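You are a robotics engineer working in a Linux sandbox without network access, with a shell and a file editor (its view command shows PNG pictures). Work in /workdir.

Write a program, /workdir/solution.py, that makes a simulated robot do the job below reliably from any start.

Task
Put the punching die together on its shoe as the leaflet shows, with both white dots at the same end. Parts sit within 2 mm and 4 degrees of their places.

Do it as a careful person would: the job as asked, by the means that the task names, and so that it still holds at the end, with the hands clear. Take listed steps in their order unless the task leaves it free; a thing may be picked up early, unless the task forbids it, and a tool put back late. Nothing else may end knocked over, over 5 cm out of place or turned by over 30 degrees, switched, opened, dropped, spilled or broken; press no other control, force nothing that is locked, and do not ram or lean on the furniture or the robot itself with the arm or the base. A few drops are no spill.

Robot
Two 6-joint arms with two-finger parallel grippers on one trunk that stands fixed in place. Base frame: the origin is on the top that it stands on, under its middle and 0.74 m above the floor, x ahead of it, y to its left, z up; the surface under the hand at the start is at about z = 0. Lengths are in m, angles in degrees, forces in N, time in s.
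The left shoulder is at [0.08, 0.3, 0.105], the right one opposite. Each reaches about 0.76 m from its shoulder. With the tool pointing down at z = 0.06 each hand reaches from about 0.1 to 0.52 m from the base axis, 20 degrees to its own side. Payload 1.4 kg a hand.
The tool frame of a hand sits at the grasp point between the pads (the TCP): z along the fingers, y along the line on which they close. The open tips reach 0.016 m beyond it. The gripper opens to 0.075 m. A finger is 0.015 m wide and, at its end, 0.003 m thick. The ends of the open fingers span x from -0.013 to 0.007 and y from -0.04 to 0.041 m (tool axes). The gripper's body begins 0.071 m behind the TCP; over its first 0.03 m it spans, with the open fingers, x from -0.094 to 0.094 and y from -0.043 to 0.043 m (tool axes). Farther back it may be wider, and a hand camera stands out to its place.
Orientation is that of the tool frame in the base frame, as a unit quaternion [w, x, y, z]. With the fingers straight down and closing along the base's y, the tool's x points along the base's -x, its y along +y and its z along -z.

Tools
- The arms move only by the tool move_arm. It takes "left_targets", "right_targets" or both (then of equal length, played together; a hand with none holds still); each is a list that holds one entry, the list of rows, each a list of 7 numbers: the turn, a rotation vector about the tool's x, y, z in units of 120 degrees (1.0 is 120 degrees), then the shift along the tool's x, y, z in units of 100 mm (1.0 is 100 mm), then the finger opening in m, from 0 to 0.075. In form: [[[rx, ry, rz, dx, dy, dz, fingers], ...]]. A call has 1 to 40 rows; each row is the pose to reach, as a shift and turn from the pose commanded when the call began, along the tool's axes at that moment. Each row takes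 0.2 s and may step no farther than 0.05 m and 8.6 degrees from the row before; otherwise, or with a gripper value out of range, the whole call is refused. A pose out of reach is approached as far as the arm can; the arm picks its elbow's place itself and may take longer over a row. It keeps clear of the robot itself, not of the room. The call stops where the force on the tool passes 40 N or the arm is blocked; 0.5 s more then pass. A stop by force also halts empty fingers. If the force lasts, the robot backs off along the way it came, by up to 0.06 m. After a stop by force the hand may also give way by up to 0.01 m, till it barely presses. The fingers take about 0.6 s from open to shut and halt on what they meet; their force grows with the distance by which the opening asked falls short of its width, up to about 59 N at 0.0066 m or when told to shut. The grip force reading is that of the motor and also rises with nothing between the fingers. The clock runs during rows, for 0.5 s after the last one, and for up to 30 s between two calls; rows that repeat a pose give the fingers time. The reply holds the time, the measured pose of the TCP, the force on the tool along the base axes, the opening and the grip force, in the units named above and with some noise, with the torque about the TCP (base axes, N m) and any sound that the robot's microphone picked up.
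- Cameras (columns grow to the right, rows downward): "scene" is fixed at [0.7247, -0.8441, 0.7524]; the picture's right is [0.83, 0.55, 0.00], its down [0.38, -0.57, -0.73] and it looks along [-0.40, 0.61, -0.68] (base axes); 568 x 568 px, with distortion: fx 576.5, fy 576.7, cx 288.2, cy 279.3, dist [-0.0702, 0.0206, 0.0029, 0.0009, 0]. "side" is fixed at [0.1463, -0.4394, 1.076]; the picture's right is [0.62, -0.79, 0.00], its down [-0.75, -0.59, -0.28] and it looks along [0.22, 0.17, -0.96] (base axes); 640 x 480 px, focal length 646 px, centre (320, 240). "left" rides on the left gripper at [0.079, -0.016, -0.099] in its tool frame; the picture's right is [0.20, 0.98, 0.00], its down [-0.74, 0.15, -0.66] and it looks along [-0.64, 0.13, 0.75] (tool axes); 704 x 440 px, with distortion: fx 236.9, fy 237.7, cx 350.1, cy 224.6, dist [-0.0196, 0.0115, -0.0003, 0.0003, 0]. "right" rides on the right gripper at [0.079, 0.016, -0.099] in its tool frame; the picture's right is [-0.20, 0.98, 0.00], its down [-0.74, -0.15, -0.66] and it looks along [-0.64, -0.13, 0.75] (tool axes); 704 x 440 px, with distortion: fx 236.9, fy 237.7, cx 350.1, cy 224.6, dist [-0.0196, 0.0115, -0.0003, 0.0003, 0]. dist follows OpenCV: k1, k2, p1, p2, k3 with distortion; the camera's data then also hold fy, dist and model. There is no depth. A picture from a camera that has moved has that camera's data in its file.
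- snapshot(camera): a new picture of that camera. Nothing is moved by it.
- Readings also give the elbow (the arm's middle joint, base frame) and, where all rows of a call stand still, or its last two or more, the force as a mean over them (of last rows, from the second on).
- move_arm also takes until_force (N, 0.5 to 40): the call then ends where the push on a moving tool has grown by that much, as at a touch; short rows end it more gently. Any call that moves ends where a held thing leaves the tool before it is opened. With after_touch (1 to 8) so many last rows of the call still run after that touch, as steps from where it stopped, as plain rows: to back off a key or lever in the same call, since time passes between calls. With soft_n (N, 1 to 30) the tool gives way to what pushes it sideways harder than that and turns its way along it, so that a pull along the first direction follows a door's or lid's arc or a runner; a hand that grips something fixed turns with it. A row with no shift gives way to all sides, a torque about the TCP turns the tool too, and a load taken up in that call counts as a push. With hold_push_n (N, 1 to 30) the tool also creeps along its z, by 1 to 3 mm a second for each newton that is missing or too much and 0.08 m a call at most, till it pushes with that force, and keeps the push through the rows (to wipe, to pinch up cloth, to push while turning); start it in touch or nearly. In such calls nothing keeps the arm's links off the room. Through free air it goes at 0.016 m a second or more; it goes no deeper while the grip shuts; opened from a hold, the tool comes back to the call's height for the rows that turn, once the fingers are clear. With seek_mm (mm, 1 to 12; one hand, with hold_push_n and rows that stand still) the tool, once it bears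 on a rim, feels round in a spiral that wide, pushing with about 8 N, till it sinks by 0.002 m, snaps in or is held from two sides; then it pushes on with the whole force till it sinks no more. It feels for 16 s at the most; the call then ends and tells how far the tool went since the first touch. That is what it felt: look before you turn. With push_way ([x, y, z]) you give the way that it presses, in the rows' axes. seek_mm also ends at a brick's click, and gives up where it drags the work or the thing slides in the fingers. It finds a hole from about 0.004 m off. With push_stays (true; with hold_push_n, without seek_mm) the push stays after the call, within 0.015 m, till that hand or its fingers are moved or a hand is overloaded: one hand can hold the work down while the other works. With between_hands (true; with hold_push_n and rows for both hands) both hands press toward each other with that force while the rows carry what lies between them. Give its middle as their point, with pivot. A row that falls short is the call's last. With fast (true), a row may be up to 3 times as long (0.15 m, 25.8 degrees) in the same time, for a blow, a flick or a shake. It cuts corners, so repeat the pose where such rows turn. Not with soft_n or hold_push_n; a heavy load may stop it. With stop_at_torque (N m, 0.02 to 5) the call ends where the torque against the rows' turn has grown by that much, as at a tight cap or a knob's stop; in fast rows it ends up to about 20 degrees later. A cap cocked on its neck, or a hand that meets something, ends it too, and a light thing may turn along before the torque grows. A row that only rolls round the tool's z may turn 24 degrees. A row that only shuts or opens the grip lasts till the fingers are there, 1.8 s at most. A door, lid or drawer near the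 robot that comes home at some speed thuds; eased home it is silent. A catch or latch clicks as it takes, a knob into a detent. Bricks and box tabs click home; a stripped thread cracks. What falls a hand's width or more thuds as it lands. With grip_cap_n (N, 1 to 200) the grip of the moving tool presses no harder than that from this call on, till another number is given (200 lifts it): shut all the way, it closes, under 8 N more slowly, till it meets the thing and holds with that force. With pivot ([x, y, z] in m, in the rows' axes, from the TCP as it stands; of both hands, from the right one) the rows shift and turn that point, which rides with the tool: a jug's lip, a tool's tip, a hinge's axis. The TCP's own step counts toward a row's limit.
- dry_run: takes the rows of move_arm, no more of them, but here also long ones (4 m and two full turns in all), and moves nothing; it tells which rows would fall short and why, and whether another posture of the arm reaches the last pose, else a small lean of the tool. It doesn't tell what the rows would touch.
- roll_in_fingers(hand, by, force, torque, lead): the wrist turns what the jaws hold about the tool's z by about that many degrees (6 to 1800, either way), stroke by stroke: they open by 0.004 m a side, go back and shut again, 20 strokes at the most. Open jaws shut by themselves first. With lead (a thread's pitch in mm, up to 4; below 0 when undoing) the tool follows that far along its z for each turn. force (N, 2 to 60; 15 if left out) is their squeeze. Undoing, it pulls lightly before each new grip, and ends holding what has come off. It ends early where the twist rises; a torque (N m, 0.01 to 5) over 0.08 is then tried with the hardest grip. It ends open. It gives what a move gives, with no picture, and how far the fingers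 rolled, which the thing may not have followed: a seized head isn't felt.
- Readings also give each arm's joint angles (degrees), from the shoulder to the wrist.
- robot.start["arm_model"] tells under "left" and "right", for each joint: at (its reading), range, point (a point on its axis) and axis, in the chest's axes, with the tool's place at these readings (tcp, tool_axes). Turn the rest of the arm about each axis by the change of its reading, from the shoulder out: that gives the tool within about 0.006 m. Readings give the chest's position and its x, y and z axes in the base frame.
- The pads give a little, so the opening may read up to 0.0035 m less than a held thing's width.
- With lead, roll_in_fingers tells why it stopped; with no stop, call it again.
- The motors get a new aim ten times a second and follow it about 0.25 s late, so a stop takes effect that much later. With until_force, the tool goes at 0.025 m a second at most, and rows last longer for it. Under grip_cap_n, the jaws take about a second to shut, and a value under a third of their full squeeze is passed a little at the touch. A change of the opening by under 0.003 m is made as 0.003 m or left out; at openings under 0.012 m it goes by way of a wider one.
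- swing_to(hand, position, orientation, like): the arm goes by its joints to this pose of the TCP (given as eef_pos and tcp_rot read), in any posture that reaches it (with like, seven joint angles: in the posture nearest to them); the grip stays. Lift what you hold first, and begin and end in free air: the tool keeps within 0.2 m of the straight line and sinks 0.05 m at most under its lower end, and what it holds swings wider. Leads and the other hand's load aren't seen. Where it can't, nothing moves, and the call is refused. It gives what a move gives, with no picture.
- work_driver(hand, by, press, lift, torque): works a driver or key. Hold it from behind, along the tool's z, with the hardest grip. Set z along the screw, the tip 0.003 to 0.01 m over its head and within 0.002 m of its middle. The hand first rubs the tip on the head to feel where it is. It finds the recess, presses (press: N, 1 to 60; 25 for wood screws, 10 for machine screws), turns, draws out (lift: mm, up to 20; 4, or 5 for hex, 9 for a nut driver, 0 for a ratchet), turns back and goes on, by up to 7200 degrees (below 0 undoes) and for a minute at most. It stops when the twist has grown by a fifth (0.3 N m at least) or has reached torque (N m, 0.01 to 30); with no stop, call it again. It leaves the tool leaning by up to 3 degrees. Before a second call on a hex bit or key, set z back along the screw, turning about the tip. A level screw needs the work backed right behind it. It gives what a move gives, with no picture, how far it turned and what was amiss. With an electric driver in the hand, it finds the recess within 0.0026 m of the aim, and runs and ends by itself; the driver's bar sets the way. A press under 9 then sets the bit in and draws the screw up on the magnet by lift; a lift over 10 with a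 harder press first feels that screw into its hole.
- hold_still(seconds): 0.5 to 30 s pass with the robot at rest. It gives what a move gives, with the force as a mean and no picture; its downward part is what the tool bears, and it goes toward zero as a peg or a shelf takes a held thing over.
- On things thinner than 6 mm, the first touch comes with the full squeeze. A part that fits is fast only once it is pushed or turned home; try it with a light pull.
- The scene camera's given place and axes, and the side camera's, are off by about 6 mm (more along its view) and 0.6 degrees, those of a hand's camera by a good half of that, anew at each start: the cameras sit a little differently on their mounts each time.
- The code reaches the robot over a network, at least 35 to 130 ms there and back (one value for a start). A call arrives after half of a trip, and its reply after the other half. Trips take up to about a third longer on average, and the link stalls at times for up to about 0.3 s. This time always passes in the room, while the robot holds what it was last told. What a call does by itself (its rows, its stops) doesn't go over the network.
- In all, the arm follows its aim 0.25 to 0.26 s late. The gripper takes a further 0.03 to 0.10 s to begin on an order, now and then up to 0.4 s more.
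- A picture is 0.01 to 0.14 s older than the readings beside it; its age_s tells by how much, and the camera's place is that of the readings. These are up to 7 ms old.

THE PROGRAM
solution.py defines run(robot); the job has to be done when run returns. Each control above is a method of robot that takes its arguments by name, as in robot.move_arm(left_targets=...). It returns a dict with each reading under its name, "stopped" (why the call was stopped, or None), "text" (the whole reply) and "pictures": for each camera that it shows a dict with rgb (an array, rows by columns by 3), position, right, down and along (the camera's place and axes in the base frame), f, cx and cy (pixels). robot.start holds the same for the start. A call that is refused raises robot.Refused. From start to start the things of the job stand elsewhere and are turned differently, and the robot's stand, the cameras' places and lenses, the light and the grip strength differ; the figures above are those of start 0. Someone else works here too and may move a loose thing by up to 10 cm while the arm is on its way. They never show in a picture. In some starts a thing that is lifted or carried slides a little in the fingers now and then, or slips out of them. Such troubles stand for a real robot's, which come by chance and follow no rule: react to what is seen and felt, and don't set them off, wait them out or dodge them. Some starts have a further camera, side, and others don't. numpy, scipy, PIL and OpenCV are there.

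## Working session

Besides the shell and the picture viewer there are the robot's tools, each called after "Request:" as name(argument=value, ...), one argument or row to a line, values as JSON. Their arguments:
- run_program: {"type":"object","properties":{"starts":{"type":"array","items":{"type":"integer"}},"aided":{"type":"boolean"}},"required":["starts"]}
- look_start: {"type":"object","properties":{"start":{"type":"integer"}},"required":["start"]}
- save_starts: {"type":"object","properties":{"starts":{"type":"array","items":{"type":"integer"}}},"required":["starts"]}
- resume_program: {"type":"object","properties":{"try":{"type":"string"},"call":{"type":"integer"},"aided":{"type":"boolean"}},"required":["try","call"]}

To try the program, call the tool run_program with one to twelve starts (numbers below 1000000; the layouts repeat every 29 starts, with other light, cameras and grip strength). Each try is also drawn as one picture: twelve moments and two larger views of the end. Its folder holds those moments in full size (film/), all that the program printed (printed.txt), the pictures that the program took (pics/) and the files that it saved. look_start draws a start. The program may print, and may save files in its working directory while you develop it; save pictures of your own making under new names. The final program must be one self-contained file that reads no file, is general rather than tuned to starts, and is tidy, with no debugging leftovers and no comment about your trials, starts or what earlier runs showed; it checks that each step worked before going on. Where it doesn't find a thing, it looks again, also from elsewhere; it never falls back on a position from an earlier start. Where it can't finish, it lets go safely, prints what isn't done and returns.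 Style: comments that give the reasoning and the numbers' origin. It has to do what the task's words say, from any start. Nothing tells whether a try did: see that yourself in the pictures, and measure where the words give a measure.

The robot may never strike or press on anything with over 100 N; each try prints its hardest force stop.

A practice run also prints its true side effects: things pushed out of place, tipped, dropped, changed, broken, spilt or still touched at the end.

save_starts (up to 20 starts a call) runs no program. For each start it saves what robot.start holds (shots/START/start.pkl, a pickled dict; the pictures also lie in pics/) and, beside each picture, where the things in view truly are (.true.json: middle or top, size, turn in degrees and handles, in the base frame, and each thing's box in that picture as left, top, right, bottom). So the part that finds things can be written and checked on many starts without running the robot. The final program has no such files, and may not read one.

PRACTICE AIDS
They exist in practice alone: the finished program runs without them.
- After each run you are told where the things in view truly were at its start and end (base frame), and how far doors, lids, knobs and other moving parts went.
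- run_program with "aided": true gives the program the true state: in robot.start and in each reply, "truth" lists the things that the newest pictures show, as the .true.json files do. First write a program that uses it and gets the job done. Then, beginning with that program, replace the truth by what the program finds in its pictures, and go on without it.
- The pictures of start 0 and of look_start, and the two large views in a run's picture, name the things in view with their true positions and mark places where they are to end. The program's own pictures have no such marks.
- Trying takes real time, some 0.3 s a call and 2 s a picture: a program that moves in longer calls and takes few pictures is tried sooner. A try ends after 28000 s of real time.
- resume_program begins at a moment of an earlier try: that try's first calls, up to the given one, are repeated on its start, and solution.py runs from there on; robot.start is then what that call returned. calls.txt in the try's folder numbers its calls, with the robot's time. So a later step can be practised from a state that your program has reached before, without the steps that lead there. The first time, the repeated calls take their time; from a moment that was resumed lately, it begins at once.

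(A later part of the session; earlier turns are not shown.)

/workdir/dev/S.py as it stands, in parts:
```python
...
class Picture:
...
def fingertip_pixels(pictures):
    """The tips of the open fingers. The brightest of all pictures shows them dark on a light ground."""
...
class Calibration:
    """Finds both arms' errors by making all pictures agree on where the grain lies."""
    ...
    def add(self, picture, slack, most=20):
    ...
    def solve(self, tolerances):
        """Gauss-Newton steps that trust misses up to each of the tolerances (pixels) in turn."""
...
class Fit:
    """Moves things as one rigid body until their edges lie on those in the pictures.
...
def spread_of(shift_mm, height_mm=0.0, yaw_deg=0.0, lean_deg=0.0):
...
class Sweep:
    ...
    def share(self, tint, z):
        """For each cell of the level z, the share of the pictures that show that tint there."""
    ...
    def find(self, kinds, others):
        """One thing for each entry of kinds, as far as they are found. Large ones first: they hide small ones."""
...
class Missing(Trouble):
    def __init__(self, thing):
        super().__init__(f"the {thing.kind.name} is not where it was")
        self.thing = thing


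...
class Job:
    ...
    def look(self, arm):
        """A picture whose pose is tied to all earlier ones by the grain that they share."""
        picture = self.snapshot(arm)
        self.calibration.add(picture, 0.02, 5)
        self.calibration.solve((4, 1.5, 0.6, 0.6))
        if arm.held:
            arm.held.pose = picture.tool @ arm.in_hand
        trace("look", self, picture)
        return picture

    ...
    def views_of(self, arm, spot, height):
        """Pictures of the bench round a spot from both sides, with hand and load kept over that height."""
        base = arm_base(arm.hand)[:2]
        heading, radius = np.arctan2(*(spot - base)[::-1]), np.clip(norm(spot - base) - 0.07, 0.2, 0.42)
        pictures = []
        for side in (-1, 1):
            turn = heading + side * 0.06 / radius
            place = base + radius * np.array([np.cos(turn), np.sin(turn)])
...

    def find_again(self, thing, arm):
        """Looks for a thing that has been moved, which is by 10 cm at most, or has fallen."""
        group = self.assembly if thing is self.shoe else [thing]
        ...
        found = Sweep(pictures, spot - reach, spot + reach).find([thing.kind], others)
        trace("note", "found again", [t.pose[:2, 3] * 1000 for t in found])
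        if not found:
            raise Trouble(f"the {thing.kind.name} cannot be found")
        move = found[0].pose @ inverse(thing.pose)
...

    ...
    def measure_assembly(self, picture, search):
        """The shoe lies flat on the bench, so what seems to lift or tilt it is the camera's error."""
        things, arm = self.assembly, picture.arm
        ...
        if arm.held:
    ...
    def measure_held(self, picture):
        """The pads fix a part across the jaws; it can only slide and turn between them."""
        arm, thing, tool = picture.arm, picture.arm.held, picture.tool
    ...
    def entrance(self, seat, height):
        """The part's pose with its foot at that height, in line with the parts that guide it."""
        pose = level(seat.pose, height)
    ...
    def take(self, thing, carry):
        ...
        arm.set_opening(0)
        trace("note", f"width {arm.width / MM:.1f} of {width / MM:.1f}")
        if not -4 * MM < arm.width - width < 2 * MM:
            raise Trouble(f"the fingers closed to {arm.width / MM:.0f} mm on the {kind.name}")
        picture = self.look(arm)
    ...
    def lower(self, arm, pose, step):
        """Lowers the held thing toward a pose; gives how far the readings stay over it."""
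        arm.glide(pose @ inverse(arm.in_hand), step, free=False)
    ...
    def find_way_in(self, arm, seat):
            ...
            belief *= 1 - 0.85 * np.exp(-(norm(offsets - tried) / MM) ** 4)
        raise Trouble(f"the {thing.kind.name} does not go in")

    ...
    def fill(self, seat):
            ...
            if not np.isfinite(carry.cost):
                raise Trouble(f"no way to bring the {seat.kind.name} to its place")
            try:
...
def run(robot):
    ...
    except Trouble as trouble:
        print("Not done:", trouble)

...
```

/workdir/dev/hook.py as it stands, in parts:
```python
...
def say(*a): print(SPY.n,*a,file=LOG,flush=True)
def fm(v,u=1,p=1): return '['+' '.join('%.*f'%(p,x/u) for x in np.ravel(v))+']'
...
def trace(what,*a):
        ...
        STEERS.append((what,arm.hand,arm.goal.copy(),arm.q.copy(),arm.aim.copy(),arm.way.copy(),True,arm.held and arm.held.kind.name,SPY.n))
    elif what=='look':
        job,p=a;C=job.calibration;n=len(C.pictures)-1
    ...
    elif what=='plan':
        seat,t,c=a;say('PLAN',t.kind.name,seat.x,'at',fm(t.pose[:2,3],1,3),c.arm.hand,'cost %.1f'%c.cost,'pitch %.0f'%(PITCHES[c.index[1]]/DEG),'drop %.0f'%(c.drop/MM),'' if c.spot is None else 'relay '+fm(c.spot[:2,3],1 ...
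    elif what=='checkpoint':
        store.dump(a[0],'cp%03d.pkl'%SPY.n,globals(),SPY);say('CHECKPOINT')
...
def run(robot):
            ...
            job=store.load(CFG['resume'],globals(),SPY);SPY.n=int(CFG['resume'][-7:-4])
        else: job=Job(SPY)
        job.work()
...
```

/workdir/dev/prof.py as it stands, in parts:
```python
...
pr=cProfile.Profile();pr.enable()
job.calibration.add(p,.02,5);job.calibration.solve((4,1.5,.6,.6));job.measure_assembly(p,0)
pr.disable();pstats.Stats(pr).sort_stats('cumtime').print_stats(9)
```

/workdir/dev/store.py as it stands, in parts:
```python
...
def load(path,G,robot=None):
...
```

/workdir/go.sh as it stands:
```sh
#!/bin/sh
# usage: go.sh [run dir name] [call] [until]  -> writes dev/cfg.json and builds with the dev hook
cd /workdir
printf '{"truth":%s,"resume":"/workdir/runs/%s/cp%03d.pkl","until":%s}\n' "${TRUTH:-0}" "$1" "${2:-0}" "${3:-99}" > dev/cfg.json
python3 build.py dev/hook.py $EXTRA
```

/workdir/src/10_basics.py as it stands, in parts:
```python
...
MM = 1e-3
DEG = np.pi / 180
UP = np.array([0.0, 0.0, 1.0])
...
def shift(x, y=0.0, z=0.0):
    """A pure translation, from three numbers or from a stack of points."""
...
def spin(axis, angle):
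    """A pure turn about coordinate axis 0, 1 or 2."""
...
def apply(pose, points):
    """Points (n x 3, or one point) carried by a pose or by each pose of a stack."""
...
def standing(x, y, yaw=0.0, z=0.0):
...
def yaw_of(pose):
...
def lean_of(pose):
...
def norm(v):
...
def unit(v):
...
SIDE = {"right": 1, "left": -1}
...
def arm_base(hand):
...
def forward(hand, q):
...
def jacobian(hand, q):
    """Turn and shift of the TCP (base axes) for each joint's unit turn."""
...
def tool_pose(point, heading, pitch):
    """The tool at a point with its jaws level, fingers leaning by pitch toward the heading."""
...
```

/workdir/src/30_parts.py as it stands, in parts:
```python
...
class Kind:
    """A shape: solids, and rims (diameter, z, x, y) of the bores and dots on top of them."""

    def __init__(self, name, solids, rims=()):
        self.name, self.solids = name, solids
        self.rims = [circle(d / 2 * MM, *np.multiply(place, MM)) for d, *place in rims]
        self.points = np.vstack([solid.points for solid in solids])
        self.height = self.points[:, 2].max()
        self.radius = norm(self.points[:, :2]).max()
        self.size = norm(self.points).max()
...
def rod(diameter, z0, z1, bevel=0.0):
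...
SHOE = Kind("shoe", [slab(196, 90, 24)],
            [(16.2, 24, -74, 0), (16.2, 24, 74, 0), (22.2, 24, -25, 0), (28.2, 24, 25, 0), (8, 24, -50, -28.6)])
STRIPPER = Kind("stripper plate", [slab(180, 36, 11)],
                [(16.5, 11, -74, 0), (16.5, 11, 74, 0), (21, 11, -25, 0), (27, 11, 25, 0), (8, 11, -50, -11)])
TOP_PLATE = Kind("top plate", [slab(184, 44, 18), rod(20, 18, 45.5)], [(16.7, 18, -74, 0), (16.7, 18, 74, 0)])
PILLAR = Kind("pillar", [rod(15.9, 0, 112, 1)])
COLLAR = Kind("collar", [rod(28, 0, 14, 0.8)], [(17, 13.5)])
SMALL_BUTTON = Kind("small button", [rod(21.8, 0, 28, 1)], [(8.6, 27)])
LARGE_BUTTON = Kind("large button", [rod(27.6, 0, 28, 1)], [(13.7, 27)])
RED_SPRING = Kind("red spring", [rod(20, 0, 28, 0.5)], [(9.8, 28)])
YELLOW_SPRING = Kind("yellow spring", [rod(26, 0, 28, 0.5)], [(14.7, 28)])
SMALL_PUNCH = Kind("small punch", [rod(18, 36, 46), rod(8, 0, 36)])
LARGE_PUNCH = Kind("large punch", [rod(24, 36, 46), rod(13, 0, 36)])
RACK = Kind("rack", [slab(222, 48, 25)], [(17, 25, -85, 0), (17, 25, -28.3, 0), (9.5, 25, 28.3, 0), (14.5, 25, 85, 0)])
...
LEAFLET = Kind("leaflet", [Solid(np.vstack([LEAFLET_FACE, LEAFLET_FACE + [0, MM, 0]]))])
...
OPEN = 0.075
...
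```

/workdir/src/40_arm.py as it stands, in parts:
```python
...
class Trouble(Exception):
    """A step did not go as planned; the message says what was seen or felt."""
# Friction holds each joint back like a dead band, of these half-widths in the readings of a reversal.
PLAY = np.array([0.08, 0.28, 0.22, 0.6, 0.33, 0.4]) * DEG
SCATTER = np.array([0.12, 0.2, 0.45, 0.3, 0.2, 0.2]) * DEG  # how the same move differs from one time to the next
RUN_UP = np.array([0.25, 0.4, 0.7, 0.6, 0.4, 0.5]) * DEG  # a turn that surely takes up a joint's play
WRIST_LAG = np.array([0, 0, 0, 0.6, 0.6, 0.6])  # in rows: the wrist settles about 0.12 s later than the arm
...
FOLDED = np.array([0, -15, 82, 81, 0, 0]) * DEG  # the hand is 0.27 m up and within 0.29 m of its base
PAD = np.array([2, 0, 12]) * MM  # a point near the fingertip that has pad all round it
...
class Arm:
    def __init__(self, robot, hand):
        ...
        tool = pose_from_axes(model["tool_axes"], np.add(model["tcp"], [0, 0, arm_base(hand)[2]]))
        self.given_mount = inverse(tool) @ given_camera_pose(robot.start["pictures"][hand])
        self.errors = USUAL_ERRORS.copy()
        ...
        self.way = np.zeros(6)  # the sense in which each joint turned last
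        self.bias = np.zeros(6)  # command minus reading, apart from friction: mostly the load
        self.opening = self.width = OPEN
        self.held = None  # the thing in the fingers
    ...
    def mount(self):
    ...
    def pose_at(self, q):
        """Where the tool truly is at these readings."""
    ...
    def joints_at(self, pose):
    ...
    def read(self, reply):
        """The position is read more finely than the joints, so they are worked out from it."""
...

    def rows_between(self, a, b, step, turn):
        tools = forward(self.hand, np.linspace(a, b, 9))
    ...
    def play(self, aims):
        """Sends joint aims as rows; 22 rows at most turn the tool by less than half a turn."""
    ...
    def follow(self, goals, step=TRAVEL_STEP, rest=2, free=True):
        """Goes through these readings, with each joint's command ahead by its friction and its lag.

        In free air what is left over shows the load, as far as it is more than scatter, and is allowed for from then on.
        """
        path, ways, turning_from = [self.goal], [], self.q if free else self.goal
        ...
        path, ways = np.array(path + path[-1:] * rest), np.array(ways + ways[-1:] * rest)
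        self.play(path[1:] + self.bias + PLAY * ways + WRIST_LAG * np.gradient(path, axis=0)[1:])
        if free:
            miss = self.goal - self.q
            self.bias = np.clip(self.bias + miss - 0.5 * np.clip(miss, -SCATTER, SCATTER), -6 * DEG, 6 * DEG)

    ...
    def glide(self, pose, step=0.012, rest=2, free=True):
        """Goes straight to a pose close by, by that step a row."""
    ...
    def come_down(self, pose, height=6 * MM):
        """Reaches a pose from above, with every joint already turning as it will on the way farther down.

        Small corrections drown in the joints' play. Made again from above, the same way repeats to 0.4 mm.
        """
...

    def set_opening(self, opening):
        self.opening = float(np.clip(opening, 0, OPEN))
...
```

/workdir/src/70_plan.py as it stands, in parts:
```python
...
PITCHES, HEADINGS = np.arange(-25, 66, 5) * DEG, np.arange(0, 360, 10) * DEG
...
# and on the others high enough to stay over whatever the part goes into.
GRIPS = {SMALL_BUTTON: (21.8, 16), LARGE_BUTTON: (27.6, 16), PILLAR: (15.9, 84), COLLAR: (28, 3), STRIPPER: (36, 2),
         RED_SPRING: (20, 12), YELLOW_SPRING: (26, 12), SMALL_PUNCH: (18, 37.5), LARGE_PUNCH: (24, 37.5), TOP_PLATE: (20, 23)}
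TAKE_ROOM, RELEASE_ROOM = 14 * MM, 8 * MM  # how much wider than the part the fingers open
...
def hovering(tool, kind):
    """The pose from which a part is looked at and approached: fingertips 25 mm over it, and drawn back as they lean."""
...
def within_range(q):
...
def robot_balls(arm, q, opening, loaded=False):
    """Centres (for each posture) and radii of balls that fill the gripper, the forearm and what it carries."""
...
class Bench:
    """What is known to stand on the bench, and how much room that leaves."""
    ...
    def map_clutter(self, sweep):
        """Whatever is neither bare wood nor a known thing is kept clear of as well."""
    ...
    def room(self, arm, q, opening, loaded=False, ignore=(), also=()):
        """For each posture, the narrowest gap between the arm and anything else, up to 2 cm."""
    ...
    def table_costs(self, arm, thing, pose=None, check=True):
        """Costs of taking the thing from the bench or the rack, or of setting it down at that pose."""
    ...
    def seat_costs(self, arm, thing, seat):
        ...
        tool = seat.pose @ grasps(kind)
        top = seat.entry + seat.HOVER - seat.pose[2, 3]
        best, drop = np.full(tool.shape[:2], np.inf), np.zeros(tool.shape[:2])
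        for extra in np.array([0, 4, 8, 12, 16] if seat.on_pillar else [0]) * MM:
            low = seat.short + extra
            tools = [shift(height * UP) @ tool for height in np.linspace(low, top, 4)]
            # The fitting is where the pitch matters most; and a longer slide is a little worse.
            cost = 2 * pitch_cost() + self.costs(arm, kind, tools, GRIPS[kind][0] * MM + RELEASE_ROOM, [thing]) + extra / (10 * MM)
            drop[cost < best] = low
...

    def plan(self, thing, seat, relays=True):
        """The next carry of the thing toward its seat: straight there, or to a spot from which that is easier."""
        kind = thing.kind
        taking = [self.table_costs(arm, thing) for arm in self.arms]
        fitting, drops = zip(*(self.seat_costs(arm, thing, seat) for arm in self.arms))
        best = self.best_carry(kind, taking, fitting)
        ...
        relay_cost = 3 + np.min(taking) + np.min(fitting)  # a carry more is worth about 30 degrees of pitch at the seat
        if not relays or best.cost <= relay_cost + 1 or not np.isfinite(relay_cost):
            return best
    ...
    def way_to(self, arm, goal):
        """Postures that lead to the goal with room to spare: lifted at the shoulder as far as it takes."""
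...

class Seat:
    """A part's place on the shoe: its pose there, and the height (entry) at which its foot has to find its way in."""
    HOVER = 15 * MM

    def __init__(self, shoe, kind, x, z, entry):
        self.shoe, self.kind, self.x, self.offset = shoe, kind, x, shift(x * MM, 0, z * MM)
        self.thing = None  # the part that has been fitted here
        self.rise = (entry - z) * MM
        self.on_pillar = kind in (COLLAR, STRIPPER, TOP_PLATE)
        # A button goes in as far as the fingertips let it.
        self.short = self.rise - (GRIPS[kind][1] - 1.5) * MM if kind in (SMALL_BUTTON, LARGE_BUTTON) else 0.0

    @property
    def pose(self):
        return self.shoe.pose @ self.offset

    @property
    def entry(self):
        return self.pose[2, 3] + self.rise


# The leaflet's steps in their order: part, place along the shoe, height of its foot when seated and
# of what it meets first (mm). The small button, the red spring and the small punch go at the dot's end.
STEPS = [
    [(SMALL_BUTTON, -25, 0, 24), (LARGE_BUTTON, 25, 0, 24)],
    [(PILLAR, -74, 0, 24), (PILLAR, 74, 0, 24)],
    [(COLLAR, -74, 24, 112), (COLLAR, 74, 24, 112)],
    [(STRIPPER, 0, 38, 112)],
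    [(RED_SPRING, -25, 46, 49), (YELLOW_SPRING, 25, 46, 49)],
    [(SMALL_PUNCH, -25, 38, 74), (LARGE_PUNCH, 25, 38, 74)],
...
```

```bash
cd /workdir && cp -r src src_v1 && python3 - <<'E'
import re
def sub(f,a,b,n=1):
    s=open(f).read();assert s.count(a)>=1,(f,a);open(f,'w').write(s.replace(a,b) if n==0 else s.replace(a,b,n))
f='src/40_arm.py'
sub(f,'''PLAY = np.array([0.08, 0.28, 0.22, 0.6, 0.33, 0.4]) * DEG
SCATTER = np.array([0.12, 0.2, 0.45, 0.3, 0.2, 0.2]) * DEG  # how the same move differs from one time to the next
''','''PLAY = np.array([0.06, 0.22, 0.17, 0.5, 0.3, 0.4]) * DEG
SCATTER = np.array([0.3, 0.6, 1.1, 0.8, 0.5, 0.5]) * DEG  # how far the same move differs from one time to the next
STIFFNESS = np.array([430, 430, 430, 15, 15, 15])  # N m per radian by which a joint's command is ahead of its reading
FLEX = MM / 6  # per newton, the links bend by this much more than the readings tell
HARDEST_PUSH = 34  # N: a push fit takes up to 25, friction up to 6, and at 40 the robot stops
''')
sub(f,'''        self.bias = np.zeros(6)  # command minus reading, apart from friction: mostly the load
''','''        self.bias = np.zeros(6)  # command minus reading, apart from friction and load
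''')
sub(f,'''    def rows_between(self''','''    def lead_for(self, point, force):
        """How far the command has to be ahead of the joints for a point of the tool to press straight down."""
        lever = forward(self.hand, self.q)[:3, :3] @ point
        return -force * np.r_[np.cross(lever, UP), UP] @ jacobian(self.hand, self.q) / STIFFNESS

    def rows_between(self''')
sub(f,'''    def lead_for(self, point, force):
        """How far the command has to be ahead of the joints for a point of the tool to press straight down."""
        lever = forward(self.hand, self.q)[:3, :3] @ point
        return -force * np.r_[np.cross(lever, UP), UP] @ jacobian(self.hand, self.q) / STIFFNESS
''','''    def lead_for(self, q, point, force):
        """How far the command has to be ahead of the joints for a point of the tool to press straight down."""
        lever = forward(self.hand, q)[:3, :3] @ point
        return -force * np.r_[np.cross(lever, UP), UP] @ jacobian(self.hand, q) / STIFFNESS
''')
sub(f,'''        """Goes through these readings, with each joint's command ahead by its friction and its lag.

        In free air what is left over shows the load, as far as it is more than scatter, and is allowed for from then on.
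        """''','''        """Goes through these readings, with each joint's command ahead by its friction, its lag and its load.

        In free air what is left over is allowed for from then on; of mere scatter, only a third.
        """''')
sub(f,'''        self.play(path[1:] + self.bias + PLAY * ways + WRIST_LAG * np.gradient(path, axis=0)[1:])
''','''        aims = path[1:] + self.bias + PLAY * ways + WRIST_LAG * np.gradient(path, axis=0)[1:]
        if self.held:
            middle = apply(self.in_hand, self.held.kind.height / 2 * UP)
            aims -= [self.lead_for(q, middle, self.held.kind.weight) for q in path[1:]]
        self.play(aims)
''')
sub(f,'miss - 0.5 * np.clip(miss','miss - 0.65 * np.clip(miss')
sub(f,'''        Small corrections drown in the joints' play. Made again from above, the same way repeats to 0.4 mm.''','''        Small corrections drown in the joints' play. Made again from above, the same way repeats to a millimetre.''')
sub(f,'''    def set_opening(self''','''    def press(self, point, force):
        """Presses straight down with a point of the tool; gives that point's height.

        A command that merely lies deeper would not do: the soft wrist gives way, and the push turns sideways.
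        """
        aim = self.q + self.bias + self.lead_for(self.q, point, force)
        self.play([(self.aim + aim) / 2, aim, aim, aim])
        self.goal = self.q.copy()
        trace("press", self, point, force)
        return apply(self.pose, point)[2] + force * FLEX

    def relax(self):
        """Takes all force off what the tool touches, so that nothing springs away when the fingers open."""
        for _ in range(2):
            self.press(PAD, -1)

    def press_home(self, point, height):
        """Presses no harder than it takes to keep the point going, until it has stopped at that height."""
        force, before = 10, np.inf
        for _ in range(20):
            now = self.press(point, force)
            if now > before - 0.6 * MM:
                if now < height + 0.5 * MM or force == HARDEST_PUSH:
                    break
                force = min(force + 4, HARDEST_PUSH)
            before = now
        self.press(point, force / 2)
        self.relax()

    def set_opening(self''')
f='src/30_parts.py'
sub(f,'''    """A shape: solids, and rims (diameter, z, x, y) of the bores and dots on top of them."""

    def __init__(self, name, solids, rims=()):
        self.name, self.solids = name, solids
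''','''    """A shape: solids, and rims (diameter, z, x, y) of the bores and dots on top of them.

    The weight (N) is that of so much steel, or as the wrist's sag under it tells.
    """

    def __init__(self, name, solids, rims=(), weight=0.5):
        self.name, self.solids, self.weight = name, solids, weight
''')
sub(f,'(8, 11, -50, -11)])','(8, 11, -50, -11)], 4.8)')
sub(f,'(16.7, 18, 74, 0)])','(16.7, 18, 74, 0)], 3.7)')
sub(f,'[rod(15.9, 0, 112, 1)])','[rod(15.9, 0, 112, 1)], weight=1.7)')
f='src/70_plan.py'
sub(f,'SMALL_BUTTON: (21.8, 16), LARGE_BUTTON: (27.6, 16)','SMALL_BUTTON: (21.8, 20.5), LARGE_BUTTON: (27.6, 20.5)')
s=open(f).read();i=s.index('class Seat:')
open(f,'w').write(s[:i]+'''class Seat:
    """A part's place on the shoe, and the entrances through which its foot has to find its way there."""
    HOVER = 15 * MM

    def __init__(self, shoe, kind, x, floor, *entrances):
        self.shoe, self.kind, self.x, self.floor = shoe, kind, x * MM, floor * MM
        self.entrances = [(height * MM, guide) for height, guide in entrances]
        self.entry, self.guide = self.entrances[0]
        self.thing = None  # the part that has been fitted here

    @property
    def pose(self):
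        return self.shoe.pose @ shift(self.x, 0, self.floor)


# The leaflet's steps in their order: part, place along the shoe, height of its foot when seated, and the
# height and owner of each entrance (mm). The small button, the red spring and the small punch go at the dot's end.
STEPS = [
    (SMALL_BUTTON, -25, 5, (24, SHOE)), (LARGE_BUTTON, 25, 5, (24, SHOE)),
    (PILLAR, -74, 5, (24, SHOE)), (PILLAR, 74, 5, (24, SHOE)),
    (COLLAR, -74, 24, (117, PILLAR)), (COLLAR, 74, 24, (117, PILLAR)),
    (STRIPPER, 0, 38, (117, PILLAR)),
    (RED_SPRING, -25, 46, (49, STRIPPER)), (YELLOW_SPRING, 25, 46, (49, STRIPPER)),
    (SMALL_PUNCH, -25, 38, (74, RED_SPRING), (46, STRIPPER)), (LARGE_PUNCH, 25, 38, (74, YELLOW_SPRING), (46, STRIPPER)),
    (TOP_PLATE, 0, 84, (117, PILLAR)),
]


''')
sub(f,'''        top = seat.entry + seat.HOVER - seat.pose[2, 3]
''','''        top = seat.entry + seat.HOVER - seat.floor
''')
sub(f,'''        for extra in np.array([0, 4, 8, 12, 16] if seat.on_pillar else [0]) * MM:
            low = seat.short + extra
''','''        for low in np.array([0, 4, 8, 12, 16] if seat.guide is PILLAR else [0]) * MM:
''')
sub(f,'[thing]) + extra / (10 * MM)','[thing]) + low / (10 * MM)')
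sub(f,'''    def plan(self, thing, seat, relays=True):
        """The next carry of the thing toward its seat: straight there, or to a spot from which that is easier."""
        kind = thing.kind
        taking = [self.table_costs(arm, thing) for arm in self.arms]
''','''    def plan(self, thing, seat, begun=None):
        """The next carry of the thing toward its seat: straight there, or to a spot from which that is easier.

        Of a carry that has been begun, the hand and its grasp are kept.
        """
        kind = thing.kind
        if begun:
            taking = np.full((len(self.arms), len(PITCHES), len(HEADINGS)), np.inf)
            taking[begun.index] = 0
        else:
            taking = [self.table_costs(arm, thing) for arm in self.arms]
''')
sub(f,'if not relays or best.cost','if best.cost')
E
cat > src/80_job.py <<'E'
# ---------------------------------------------------------------------------
# The job.
# ---------------------------------------------------------------------------

# Postures of the right arm from which its camera sees its half of the bench; the turned wrists are for the calibration.
SURVEY = np.array([(0, -20, 110, 80, 0, 0), (65, -15, 82, 81, 0, 0), (80, -19, 95, 83, -30, 75), (45, -19, 95, 83, -30, 75),
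                   (5, -19, 95, 83, -30, 75), (10, -19, 95, 83, 30, -75), (50, -19, 95, 83, 30, -75),
                   (35, -15, 82, 81, 0, 0), (5, -15, 82, 81, 0, 0), (-25, -15, 82, 81, 0, 0)]) * DEG
BENCH_LOW, BENCH_HIGH = (-0.1, -0.75), (0.9, 0.75)
PARTS = [step[0] for step in STEPS]
THERE = 0.23  # the edge support of a thing that is where it is thought to be is over 0.35, and else about 0.1
SEATED = 1.0 * MM  # half of what the task allows
MOST_TROUBLES = 14


class Missing(Trouble):
    def __init__(self, thing):
        super().__init__(f"the {thing.kind.name} is not where it was")
        self.thing = thing


def level(pose, z):
    return standing(*pose[:2, 3], yaw_of(pose), z)


class Job:
    def __init__(self, robot):
        self.robot = robot
        self.arms = [Arm(robot, hand) for hand in SIDE]
        self.calibration = Calibration(self.arms)
        self.bench = Bench(self.arms)
        self.shoe, self.seats = None, []
        self.arm = self.arms[0]  # the one at work
        self.carry = None  # the carry that it has begun
        self.way_out = None  # while its fingers are among the parts, the pose to which it can go straight back

    # Seeing

    def snapshot(self, arm):
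        return Picture(arm, self.robot.snapshot(camera=arm.hand)["pictures"][arm.hand])

    def look(self):
        """A picture whose pose is tied to all earlier ones by the grain that they share."""
        picture = self.snapshot(self.arm)
        self.calibration.add(picture, 0.02, 5)
        self.calibration.solve((4, 1.5, 0.6, 0.6))
        if self.arm.held:
            self.arm.held.pose = picture.tool @ self.arm.in_hand
        trace("look", self, picture)
        return picture

    def survey(self):
        for arm in self.arms:
            arm.follow([SURVEY[0]])
        for arm in self.arms:
            s, pictures = SIDE[arm.hand], []
            for posture in SURVEY:
                arm.follow([posture * [s, 1, 1, 1, s, s]], rest=3)
                pictures.append(self.snapshot(arm))
                self.calibration.add(pictures[-1], 0.08)
            self.calibration.tips += [(pictures[0],) + tip for tip in fingertip_pixels(pictures)]
        self.calibration.solve((20, 10, 5, 2, 1, 0.6, 0.6, 0.6))
        sweep = Sweep(list(self.calibration.pictures), BENCH_LOW, BENCH_HIGH)
        self.bench.things = sweep.find([LEAFLET, SHOE, STRIPPER, TOP_PLATE, RACK] + [kind for kind in PARTS if kind.round], [])
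        self.bench.map_clutter(sweep)
        trace("survey", self)
        self.shoe = next(thing for thing in self.bench.things if thing.kind is SHOE)
        self.seats = [Seat(self.shoe, *step) for step in STEPS]

    def views_of(self, spot, height):
        """Pictures of the bench round a spot from both sides, with hand and load kept over that height."""
        arm = self.arm
        base = arm_base(arm.hand)[:2]
        heading, radius = np.arctan2(*(spot - base)[::-1]), np.clip(norm(spot - base) - 0.07, 0.2, 0.42)
        pictures = []
        for side in (-1, 1):
            turn = heading + side * 0.06 / radius
            place = base + radius * np.array([np.cos(turn), np.sin(turn)])
            tools = [tool_pose([*place, z], heading - side * 15 * DEG, pitch * DEG) for z in (0.12, 0.16, 0.2, 0.25) for pitch in (10, 25)]
            postures = np.array([q for q in arm.joints_at(np.array(tools)) if within_range(q)] + [np.r_[turn, FOLDED[1:]]])
            centres, radii = robot_balls(arm, postures, OPEN, arm.held is not None)
            good = ((centres[..., 2] - radii).min(-1) > height) & (self.bench.room(arm, postures, OPEN, arm.held is not None) > 0.015)
            if good.any():
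                self.travel(arm.pose_at(postures[good.argmax()]))
                if not arm.held and arm.opening < OPEN:
                    arm.set_opening(OPEN)
                pictures.append(self.look())
        return pictures

    def find_again(self, thing):
        """Looks for a thing that has been moved, which is by 10 cm at most, or has fallen."""
        group = self.assembly if thing is self.shoe else [thing]
        others = [other for other in self.bench.things if other not in group]
        spot, reach = thing.pose[:2, 3], 0.14 + thing.kind.radius
        pictures = self.views_of(spot, max(apply(part.pose, part.kind.points)[:, 2].max() for part in group) + 0.03)
        found = Sweep(pictures, spot - reach, spot + reach).find([thing.kind], others)
        trace("note", "found again", [t.pose[:2, 3] * 1000 for t in found])
        if not found:
            raise Trouble(f"the {thing.kind.name} cannot be found")
        move = found[0].pose @ inverse(thing.pose)
        for part in group:
            part.pose = move @ part.pose

    @property
    def assembly(self):
        return [self.shoe] + [seat.thing for seat in self.seats if seat.thing]

    def loose(self, kind):
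        return [thing for thing in self.bench.things if thing.kind is kind and thing not in self.assembly]

    def measure_loose(self, thing, picture):
        fit = Fit([thing], [picture], spread_of(4, 0.2, 0 if thing.kind.round else 2), self.bench.things, search=14)
        trace("fit", "loose", thing, fit)
        if fit.support < THERE:
            raise Missing(thing)
        thing.pose = level(fit.move @ thing.pose, thing.pose[2, 3])

    def measure_assembly(self, picture, search=0):
        """The shoe lies flat on the bench, so what seems to lift or tilt it is the camera's error."""
        things, arm = self.assembly, picture.arm
        fit = Fit(things, [picture], spread_of(3 if search else 1, 0.5, 1, 0.12), self.bench.things, search=search)
        trace("fit", "assembly", self.shoe, fit)
        if fit.support < THERE:
            raise Missing(self.shoe)
        shoe = level(fit.move @ self.shoe.pose, 0)
        error, move = shoe @ inverse(fit.move @ self.shoe.pose), shoe @ inverse(self.shoe.pose)
        for thing in things:
            thing.pose = move @ thing.pose
        picture.pose, arm.local = error @ picture.pose, error @ arm.local
        if arm.held:
            arm.held.pose = error @ arm.held.pose

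    def measure_held(self, picture):
        """The pads fix a part across the jaws; it can only slide and turn between them."""
        arm, thing, tool = picture.arm, picture.arm.held, picture.tool
        anchor = standing(*apply(tool, PAD)[:2], np.arctan2(-tool[0, 1], tool[1, 1]), apply(tool, PAD)[2])
        yaw = 0 if thing.kind.round else 0.7 * DEG
        wide = Fit([thing], [picture], [0.3 * DEG, 4 * DEG, yaw, 3 * MM, 0.4 * MM, 3 * MM], self.bench.things, anchor, 8)
        fit = Fit([thing], [picture], [0.2 * DEG, 0.4 * DEG, yaw, 0.3 * MM, 0.2 * MM, 0.15 * MM], self.bench.things, anchor, 0, (2.5, 1.5))
        if wide.support > fit.support + 0.08:
            trace("fit", "held tight", thing, fit)
            fit = wide
        trace("fit", "held", thing, fit)
        thing.pose = fit.move @ thing.pose
        arm.in_hand = inverse(tool) @ thing.pose

    def guides(self, seat, kind):
        """The fitted parts of that kind which the seat's part goes onto or into."""
        return [other for other in self.seats if other.thing and other.kind is kind and other.x * seat.x >= 0]

    def measure_all(self, seat, guide, search=0):
        picture = self.look()
        self.measure_held(picture)
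        self.measure_assembly(picture, search)
        for thing in (other.thing for other in self.guides(seat, guide)):
            spread = spread_of(0.15, 0.1, 0, 0.4) if guide is PILLAR else spread_of(0.4, 0.1, 0 if guide.round else 0.2)
            fit = Fit([thing], [picture], spread, self.bench.things, reaches=(2.5, 1.5))
            trace("fit", "guide", thing, fit)
            thing.pose = fit.move @ thing.pose

    def in_line(self, seat, guide, height):
        """The part's pose with its foot at that height, in line with the parts that guide it."""
        pose = level(seat.pose, height)
        guides = self.guides(seat, guide)
        if guides:
            places = np.array([apply(self.shoe.pose, (other.x or seat.x, 0, min(height, seat.entry))) for other in guides])
            off = np.array([apply(other.thing.pose @ inverse(other.pose), place) - place for other, place in zip(guides, places)])
            turn = (off[-1] - off[0]) @ pose[:3, 1] / max(norm(places[-1] - places[0]), MM)
            pose = shift(off.mean(0) * [1, 1, 0]) @ pose @ spin(2, turn)
        return pose

    def measure_seated(self, seat, thing):
        """Finds the part at its seat or over it; gives how far it stands too high."""
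        picture = self.look()
        self.measure_assembly(picture)
        spread = spread_of(0.3, 5, 0 if thing.kind.round else 0.2, 0.5)
        best, pose = 0.0, None
        for height in np.arange(seat.floor, seat.entry + 4 * MM, 8 * MM):
            thing.pose = self.in_line(seat, seat.guide, height)
            fit = Fit([thing], [picture], spread, self.bench.things, search=12)
            trace("fit", f"seated at {height / MM:.0f}", thing, fit)
            if fit.support > best + 0.03:
                best, pose = fit.support, fit.move @ thing.pose
            if best > 2 * THERE and pose[2, 3] < seat.floor + SEATED:
                break
        if best < THERE:
            raise Missing(thing)
        thing.pose = pose
        return pose[2, 3] - seat.floor

    # Moving

    def park(self, arm):
        if abs(arm.q - arm.parked).max() > 4 * DEG:
            arm.follow(self.bench.way_to(arm, arm.parked))

    def travel(self, tool):
        for other in self.arms:
            if other is not self.arm:
                self.park(other)
        goal = self.arm.reach(tool)
        self.arm.follow(self.bench.way_to(self.arm, goal), rest=4)
        trace("travel", self.arm, goal)

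    def back_out(self, step=0.008):
        if self.way_out is not None:
            self.arm.glide(self.way_out, step)
            self.way_out = None

    def take(self, thing, carry):
        arm = self.arm = carry.arm
        kind = thing.kind
        width = GRIPS[kind][0] * MM
        arm.opening = width + TAKE_ROOM
        self.travel(hovering(thing.pose @ carry.taken, kind))
        self.measure_loose(thing, self.look())
        tool = thing.pose @ carry.taken
        self.way_out = hovering(tool, kind)
        away = (self.way_out - tool)[:3, 3]
        arm.come_down(shift(0.7 * away) @ tool, 0.3 * away[2])
        arm.glide(shift(0.15 * away) @ tool, 0.008)
        arm.glide(tool, 0.003, free=False)
        arm.set_opening(0)
        trace("note", f"width {arm.width / MM:.1f} of {width / MM:.1f}")
        if not -4 * MM < arm.width - width < 2 * MM:
            raise Trouble(f"the fingers closed to {arm.width / MM:.0f} mm on the {kind.name}")
        picture = self.look()
        self.measure_loose(thing, picture)
        thing.pose = thing.pose @ carry.taken @ inverse(carry.left)
        arm.held, arm.in_hand, self.carry = thing, inverse(picture.tool) @ thing.pose, carry
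        trace("held", arm, carry)
        if kind is PILLAR:  # straight up out of the rack
            self.way_out = shift(0.035 * UP) @ tool
        self.back_out(0.006)

    def let_go(self):
        arm, kind = self.arm, self.arm.held.kind
        arm.held = self.carry = None
        arm.set_opening(GRIPS[kind][0] * MM + RELEASE_ROOM)
        self.back_out()

    def lower(self, pose, step):
        """Lowers the held thing toward a pose; gives how far the readings stay over it."""
        self.arm.glide(pose @ inverse(self.arm.in_hand), step, free=False)
        return self.arm.held.pose[2, 3] - pose[2, 3]

    def set_down(self, carry):
        arm, thing = self.arm, self.arm.held
        hover = hovering(carry.spot @ inverse(arm.in_hand), thing.kind)
        self.travel(hover)
        self.measure_held(self.look())
        self.way_out = hover
        arm.glide(shift(5 * MM * UP) @ carry.spot @ inverse(arm.in_hand), 0.008)
        self.lower(shift(-2 * MM * UP) @ carry.spot, 1.5 * MM)
        arm.relax()
        thing.pose = level(thing.pose, 0)
        self.let_go()

    def find_way_in(self, seat, entry, guide):
        """Tries the held part at an entrance until it goes in.

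        The wrist is too soft to slide a part that bears on a rim, so each try begins over it. A blocked
        try rules out the offsets within the chamfer's millimetre of it, and the likeliest one left is next.
        """
        arm, thing = self.arm, self.arm.held
        sight = unit((arm.pose[:3, :3] @ (PAD - arm.mount[:3, 3]))[:2])
        offsets = np.moveaxis(np.indices((41, 41)), 0, -1) * 0.15 * MM - 3 * MM
        # Pictures tell least along the line of sight.
        belief = np.exp(-0.5 * (norm(offsets) / (0.5 * MM)) ** 2 + 0.3 * (offsets @ sight / (0.5 * MM)) ** 2) + 0.003
        depth = min(7 * MM, entry - seat.floor + 1.5 * MM)
        for attempt in range(12):
            offset = shift(*offsets.reshape(-1, 2)[cv2.GaussianBlur(belief, (0, 0), 6).argmax()])
            arm.come_down(offset @ self.in_line(seat, guide, entry + 5 * MM) @ inverse(arm.in_hand))
            self.measure_all(seat, guide)
            centred = self.in_line(seat, guide, entry)
            for _ in range(3):
                arm.come_down(shift(3.5 * MM * UP) @ offset @ centred @ inverse(arm.in_hand))
                if norm((thing.pose - offset @ centred)[:2, 3]) < 1.1 * MM:
                    break
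            self.lower(shift(-1.5 * MM * UP) @ offset @ centred, 0.6 * MM)
            tried = (thing.pose - centred)[:2, 3]
            lag = self.lower(shift(-depth * UP) @ offset @ centred, 0.8 * MM)
            trace("note", "try", attempt, "offset", offset[:2, 3] / MM, "tried", tried / MM, "lag", round(lag / MM, 1))
            # Against a rim the readings still sink by 2 mm as the links bend; in doubt, a picture tells.
            if depth - lag > 5 * MM:
                return
            self.measure_all(seat, guide)
            trace("note", "depth", round((entry - thing.pose[2, 3]) / MM, 1), "off", (thing.pose - self.in_line(seat, guide, entry))[:2, 3] / MM)
            if thing.pose[2, 3] < entry - 1.8 * MM:
                return
            belief *= 1 - 0.8 * np.exp(-(norm(offsets - tried) / MM) ** 4)
        raise Trouble(f"the {thing.kind.name} does not go in")

    def slide(self, seat, guide, height):
        """Lowers the held part along its guides; gives whether it got to that height without binding."""
        start = self.arm.held.pose[2, 3]
        heights = np.linspace(start, min(height, start), 2 + int(max(start - height, 0) / 0.015))[1:]
        return all(self.lower(self.in_line(seat, guide, z), 3 * MM) < 5 * MM for z in heights)

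    def fit(self, seat, carry):
        arm, thing = self.arm, self.arm.held
        self.travel(level(seat.pose, seat.entry + seat.HOVER) @ inverse(arm.in_hand))
        self.measure_all(seat, seat.guide, 12)
        self.way_out = self.in_line(seat, seat.guide, seat.entry + seat.HOVER) @ inverse(arm.in_hand)
        for entry, guide in seat.entrances:
            if entry < seat.entry and not self.slide(seat, seat.guide, entry + 11 * MM):
                raise Trouble(f"the {thing.kind.name} binds")
            self.find_way_in(seat, entry, guide)
        tight = thing.kind in (SMALL_BUTTON, LARGE_BUTTON) or not self.slide(seat, guide, seat.floor + carry.drop - 1.5 * MM)
        if tight and guide is SHOE:
            arm.press_home(arm.in_hand[:3, 3], seat.floor)
        else:
            arm.relax()
        self.let_go()
        proud = self.measure_seated(seat, thing)
        trace("note", "proud", round(proud / MM, 1), "lean", round(lean_of(thing.pose) / DEG, 1))
        seat.thing = thing

    def fill(self, seat):
        things = [self.arm.held] if self.carry else self.loose(seat.kind)
        carry, thing = min(((self.bench.plan(thing, seat, self.carry), thing) for thing in things), key=lambda plan: plan[0].cost)
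        trace("plan", seat, thing, carry)
        if not np.isfinite(carry.cost):
            raise Trouble(f"no way to bring the {seat.kind.name} to its place")
        if not self.carry:
            self.take(thing, carry)
        if carry.spot is None:
            self.fit(seat, carry)
        else:
            self.set_down(carry)

    def work(self):
        if not self.seats:
            self.survey()
        for seat in self.seats:
            if not seat.thing:
                trace("checkpoint", self)
            while not seat.thing:
                try:
                    self.fill(seat)
                except Missing as missing:
                    trace("note", missing)
                    self.back_out()
                    self.find_again(missing.thing)
        for arm in self.arms:
            self.park(arm)


def run(robot):
    try:
        Job(robot).work()
    except Trouble as trouble:
        print("Not done:", trouble)
E
python3 - <<'E'
f='/workdir/dev/hook.py';s=open(f).read()
s=s.replace("    elif what=='look':","""    elif what=='press':
        arm,point,force=a;say(' press %d'%force,'z%.1f'%((apply(arm.pose,point)[2]+force*FLEX)/MM),'F',fm(SPY.last.get(arm.hand+'_mean force',SPY.last[arm.hand+'_wrist_force']),1,0),'lag',fm(arm.aim-arm.q-arm.bias,DEG))
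    elif what=='survey':
        job=a[0];say('SURVEY',len(job.bench.things),'missing',[k.name for k in set(PARTS+[SHOE,RACK,LEAFLET]) if sum(t.kind is k for t in job.bench.things)<max(1,PARTS.count(k))],'errors',*[fm(x.errors[:6],DEG) for x in job.arms])
    elif what=='look':""")
s=s.replace("t.kind.name,seat.x,","t.kind.name,round(seat.x/MM),")
s=s.replace("        else: job=Job(SPY)","            if not hasattr(job,'carry'): job.arm,job.carry,job.way_out=job.arms[0],None,None;job.seats=[Seat(job.shoe,*s) for s in STEPS]\n        else: job=Job(SPY)")
open(f,'w').write(s)
E
./go.sh 011_start0 44
```

```text
(no output)
```

Request:
resume_program(
  try="011_start0",
  call=44,
)

```text
start 0: the program ran to its end; ended at 687 s after 340 calls; force stops 0; side effects: none; picture: runs/019_start0/film.png
truly, at the start (base frame, m): die shoe middle [0.54, -0.189, 0.012], turned -48.0 degrees; guide pillar middle [0.17, 0.0, 0.06], turned -45.0 degrees; spacer collar middle [0.493, -0.292, 0.007], turned -57.0 degrees; guide pillar middle [0.21, -0.04, 0.06], turned -45.0 degrees; spacer collar middle [0.462, -0.254, 0.007], turned 63.0 degrees; small die button middle [0.433, -0.104, 0.014], turned 80.0 degrees; red die spring middle [0.467, -0.445, 0.014], turned -73.0 degrees; small punch middle [0.343, -0.283, 0.023], turned -146.0 degrees; large die button middle [0.427, -0.381, 0.014], turned 85.0 degrees; yellow die spring middle [0.561, -0.461, 0.014], turned 54.0 degrees; large punch middle [0.403, -0.29, 0.023], turned -77.0 degrees; stripper plate middle [0.352, -0.018, 0.006], turned -7.0 degrees; top plate middle [0.411, -0.516, 0.023], turned 144.0 degrees; spotting blue tin middle [0.339, 0.339, 0.03], turned -45.0 degrees; leaflet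 middle [0.614, 0.003, 0.133], turned -49.0 degrees
truly, at the end (base frame, m): die shoe middle [0.54, -0.189, 0.012], turned -48.0 degrees; guide pillar middle [0.49, -0.134, 0.061], turned -92.0 degrees; spacer collar middle [0.49, -0.134, 0.031], turned -36.0 degrees; guide pillar middle [0.589, -0.244, 0.061], turned -104.0 degrees; spacer collar middle [0.589, -0.244, 0.031], turned 65.0 degrees; small die button middle [0.523, -0.17, 0.019], turned 50.0 degrees; red die spring middle [0.523, -0.171, 0.06], turned -41.0 degrees; small punch middle [0.523, -0.171, 0.062], turned -130.0 degrees; large die button middle [0.556, -0.207, 0.019], turned 105.0 degrees; yellow die spring middle [0.556, -0.208, 0.06], turned 115.0 degrees; large punch middle [0.557, -0.208, 0.062], turned -64.0 degrees; stripper plate middle [0.54, -0.189, 0.044], turned -48.0 degrees; top plate middle [0.54, -0.189, 0.108], turned 133.0 degrees; spotting blue tin middle [0.339, 0.339, 0.03], turned -45.0 degrees
calls 384 real 938
```

```bash
cd /workdir && cat > dev/sum.sh <<'E'
#!/bin/sh
# short view of a trace
grep -E "PLAN|note|STOPPED|SURVEY|Error|TROUBLE|held tight$2" /workdir/runs/$1/trace.txt | grep -v "note width" | sed 's/doubt.*//; s/  */ /g' | cut -c1-150
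E
chmod +x dev/sum.sh; dev/sum.sh 019_start0 '|press (1|2|3)'
```

```text
44 PLAN small button -25 at [0.436 -0.107] right cost 0.3 pitch 15 drop 0 t 1
46 note the small button is not where it was
51 note found again [array([360.64, -86.12])]
51 PLAN small button -25 at [0.361 -0.086] right cost 0.3 pitch 15 drop 0 t 11
66 note try 0 offset [0. 0.] tried [0.39 0.5 ] lag 2.9
67 note depth 3.0 off [0.52 0.13]
68 press 10 z20.4 F [8 2 8] lag [-0.0 0.8 -0.4 1.5 0.2 0.0]
69 press 10 z19.2 F [8 1 10] lag [-0.0 0.8 -0.3 1.4 0.3 -0.1]
70 press 10 z18.8 F [7 2 10] lag [0.0 0.7 0.1 1.2 0.3 -0.1]
71 press 14 z18.3 F [6 1 11] lag [0.1 0.8 0.4 1.4 0.5 -0.1]
72 press 18 z16.9 F [-0 0 10] lag [-0.1 0.7 0.9 1.6 0.5 -0.1]
73 press 18 z16.3 F [2 1 14] lag [0.1 1.2 0.3 1.9 0.6 -0.2]
74 press 18 z15.9 F [2 1 14] lag [0.0 1.1 0.6 1.7 0.6 -0.2]
75 press 22 z14.6 F [-5 -1 12] lag [0.0 1.1 0.8 2.0 0.6 -0.2]
76 press 22 z11.0 F [2 0 14] lag [0.0 1.2 0.3 2.4 0.7 -0.2]
77 press 22 z8.5 F [-1 0 14] lag [-0.0 1.2 0.4 2.2 0.7 -0.2]
78 press 22 z5.7 F [3 1 15] lag [-0.1 1.2 0.4 2.3 0.6 -0.2]
79 press 22 z5.2 F [-3 -1 16] lag [-0.0 1.1 1.1 1.5 0.7 -0.2]
80 press 11 z4.6 F [1 0 11] lag [-0.0 0.8 0.4 0.9 0.3 -0.1]
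85 note proud -0.3 lean 0.2
85 PLAN large button 25 at [0.429 -0.384] right cost 0.7 pitch 20 drop 0 t 65
102 note try 0 offset [0. 0.] tried [-0.33 0.04] lag 3.3
103 note depth 2.7 off [-0.02 0.08]
104 press 10 z21.3 F [1 -0 5] lag [-0.0 0.5 0.3 1.7 0.3 -0.0]
105 press 10 z20.9 F [-8 -2 3] lag [0.0 0.6 0.4 1.7 0.4 -0.1]
106 press 14 z19.8 F [-2 -0 7] lag [-0.0 0.5 1.0 2.0 0.5 -0.2]
107 press 14 z17.8 F [-6 -1 5] lag [0.0 0.8 0.4 2.6 0.5 -0.1]
108 press 14 z17.5 F [-5 -1 8] lag [0.0 0.6 1.0 2.0 0.5 -0.2]
109 press 18 z16.9 F [-6 -1 9] lag [-0.0 0.9 1.0 2.6 0.6 -0.2]
110 press 22 z13.8 F [-5 -0 10] lag [0.0 1.1 0.7 3.4 0.8 -0.2]
111 press 22 z10.1 F [-4 -0 11] lag [0.0 1.0 0.8 3.3 0.8 -0.3]
112 press 22 z6.6 F [-1 0 13] lag [0.1 1.3 0.3 3.7 0.8 -0.2]
113 press 22 z5.1 F [-2 1 15] lag [-0.0 1.0 1.2 2.8 0.8 -0.3]
114 press 22 z4.9 F [0 1 18] lag [-0.0 1.4 0.8 3.0 0.8 -0.2]
115 press 11 z4.9 F [-5 -1 8] lag [-0.0 0.7 0.8 1.4 0.4 -0.2]
120 note proud -0.0 lean 0.4
120 PLAN pillar -74 at [0.174 -0.001] right cost 0.4 pitch 15 drop 0 t 133
136 note try 0 offset [0. 0.] tried [ 1. -0.32] lag -1.3
142 note proud -0.4 lean 0.2
142 PLAN pillar 74 at [0.214 -0.042] right cost 2.5 pitch 30 drop 0 t 173
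158 note try 0 offset [0. 0.] tried [-0.59 -0.79] lag 1.2
164 note proud -0.6 lean 0.1
164 PLAN collar -74 at [0.495 -0.296] right cost 1.5 pitch 20 drop 8 t 223
181 note try 0 offset [0. 0.] tried [-0.2 -0.07] lag -0.8
192 note proud 0.4 lean 0.1
192 PLAN collar 74 at [0.464 -0.257] right cost 3.2 pitch 30 drop 4 t 299
207 note try 0 offset [0. 0.] tried [-0.15 0.31] lag -1.1
218 note proud -0.5 lean 0.1
218 PLAN stripper plate 0 at [0.356 -0.020] right cost 5.2 pitch 35 drop 0 t 373
233 note try 0 offset [0. 0.] tried [-0.21 0.06] lag -0.6
243 note proud 0.3 lean 0.1
243 PLAN red spring -25 at [0.469 -0.448] right cost 0.3 pitch 15 drop 0 t 461
259 note try 0 offset [0. 0.] tried [-1.44 -0.2 ] lag 0.9
260 note depth 2.9 off [-0.37 0.18]
266 note proud 0.7 lean 0.2
266 PLAN yellow spring 25 at [0.562 -0.465] right cost 1.1 pitch 20 drop 0 t 521
282 note try 0 offset [0. 0.] tried [0.09 0.26] lag 1.2
283 note depth 2.8 off [-0.05 -0.4 ]
289 note proud -0.3 lean 0.6
289 PLAN small punch -25 at [0.345 -0.285] right cost 0.8 pitch 20 drop 0 t 585
304 note try 0 offset [0. 0.] tried [-0.35 -0.25] lag -0.9
310 note try 0 offset [0. 0.] tried [-0.06 -0.59] lag -0.2
316 note proud 0.2 lean 0.4
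316 PLAN large punch 25 at [0.406 -0.293] right cost 1.5 pitch 25 drop 0 t 667
331 note try 0 offset [0. 0.] tried [-0.47 -0.22] lag -1.2
337 note try 0 offset [0. 0.] tried [-0.06 -0.25] lag -0.2
343 note proud 0.4 lean 0.1
343 PLAN top plate 0 at [0.412 -0.519] right cost 2.2 pitch 25 drop 0 t 753
359 note try 0 offset [0. 0.] tried [ 0.35 -0.15] lag 3.8
360 note depth 1.7 off [2.24 0.76]
366 note try 1 offset [-0.45 0.15] tried [-0.66 0.3 ] lag 3.1
367 fit held tight top plate sup 0.20 n 209 x [-0.0 0.2 -1.1] [-0.1 -0.0 -0.0] -0.04 
367 note depth 1.0 off [1.28 1.54]
369 fit held tight top plate sup 0.22 n 207 x [-0.1 -0.0 -0.4] [-0.3 -0.2 -0.1] 0.02 
374 note try 2 offset [0.3 0. ] tried [-0.29 0.19] lag 3.5
375 note depth 2.8 off [2.17 1.27]
383 note proud 0.3 lean 1.1
```

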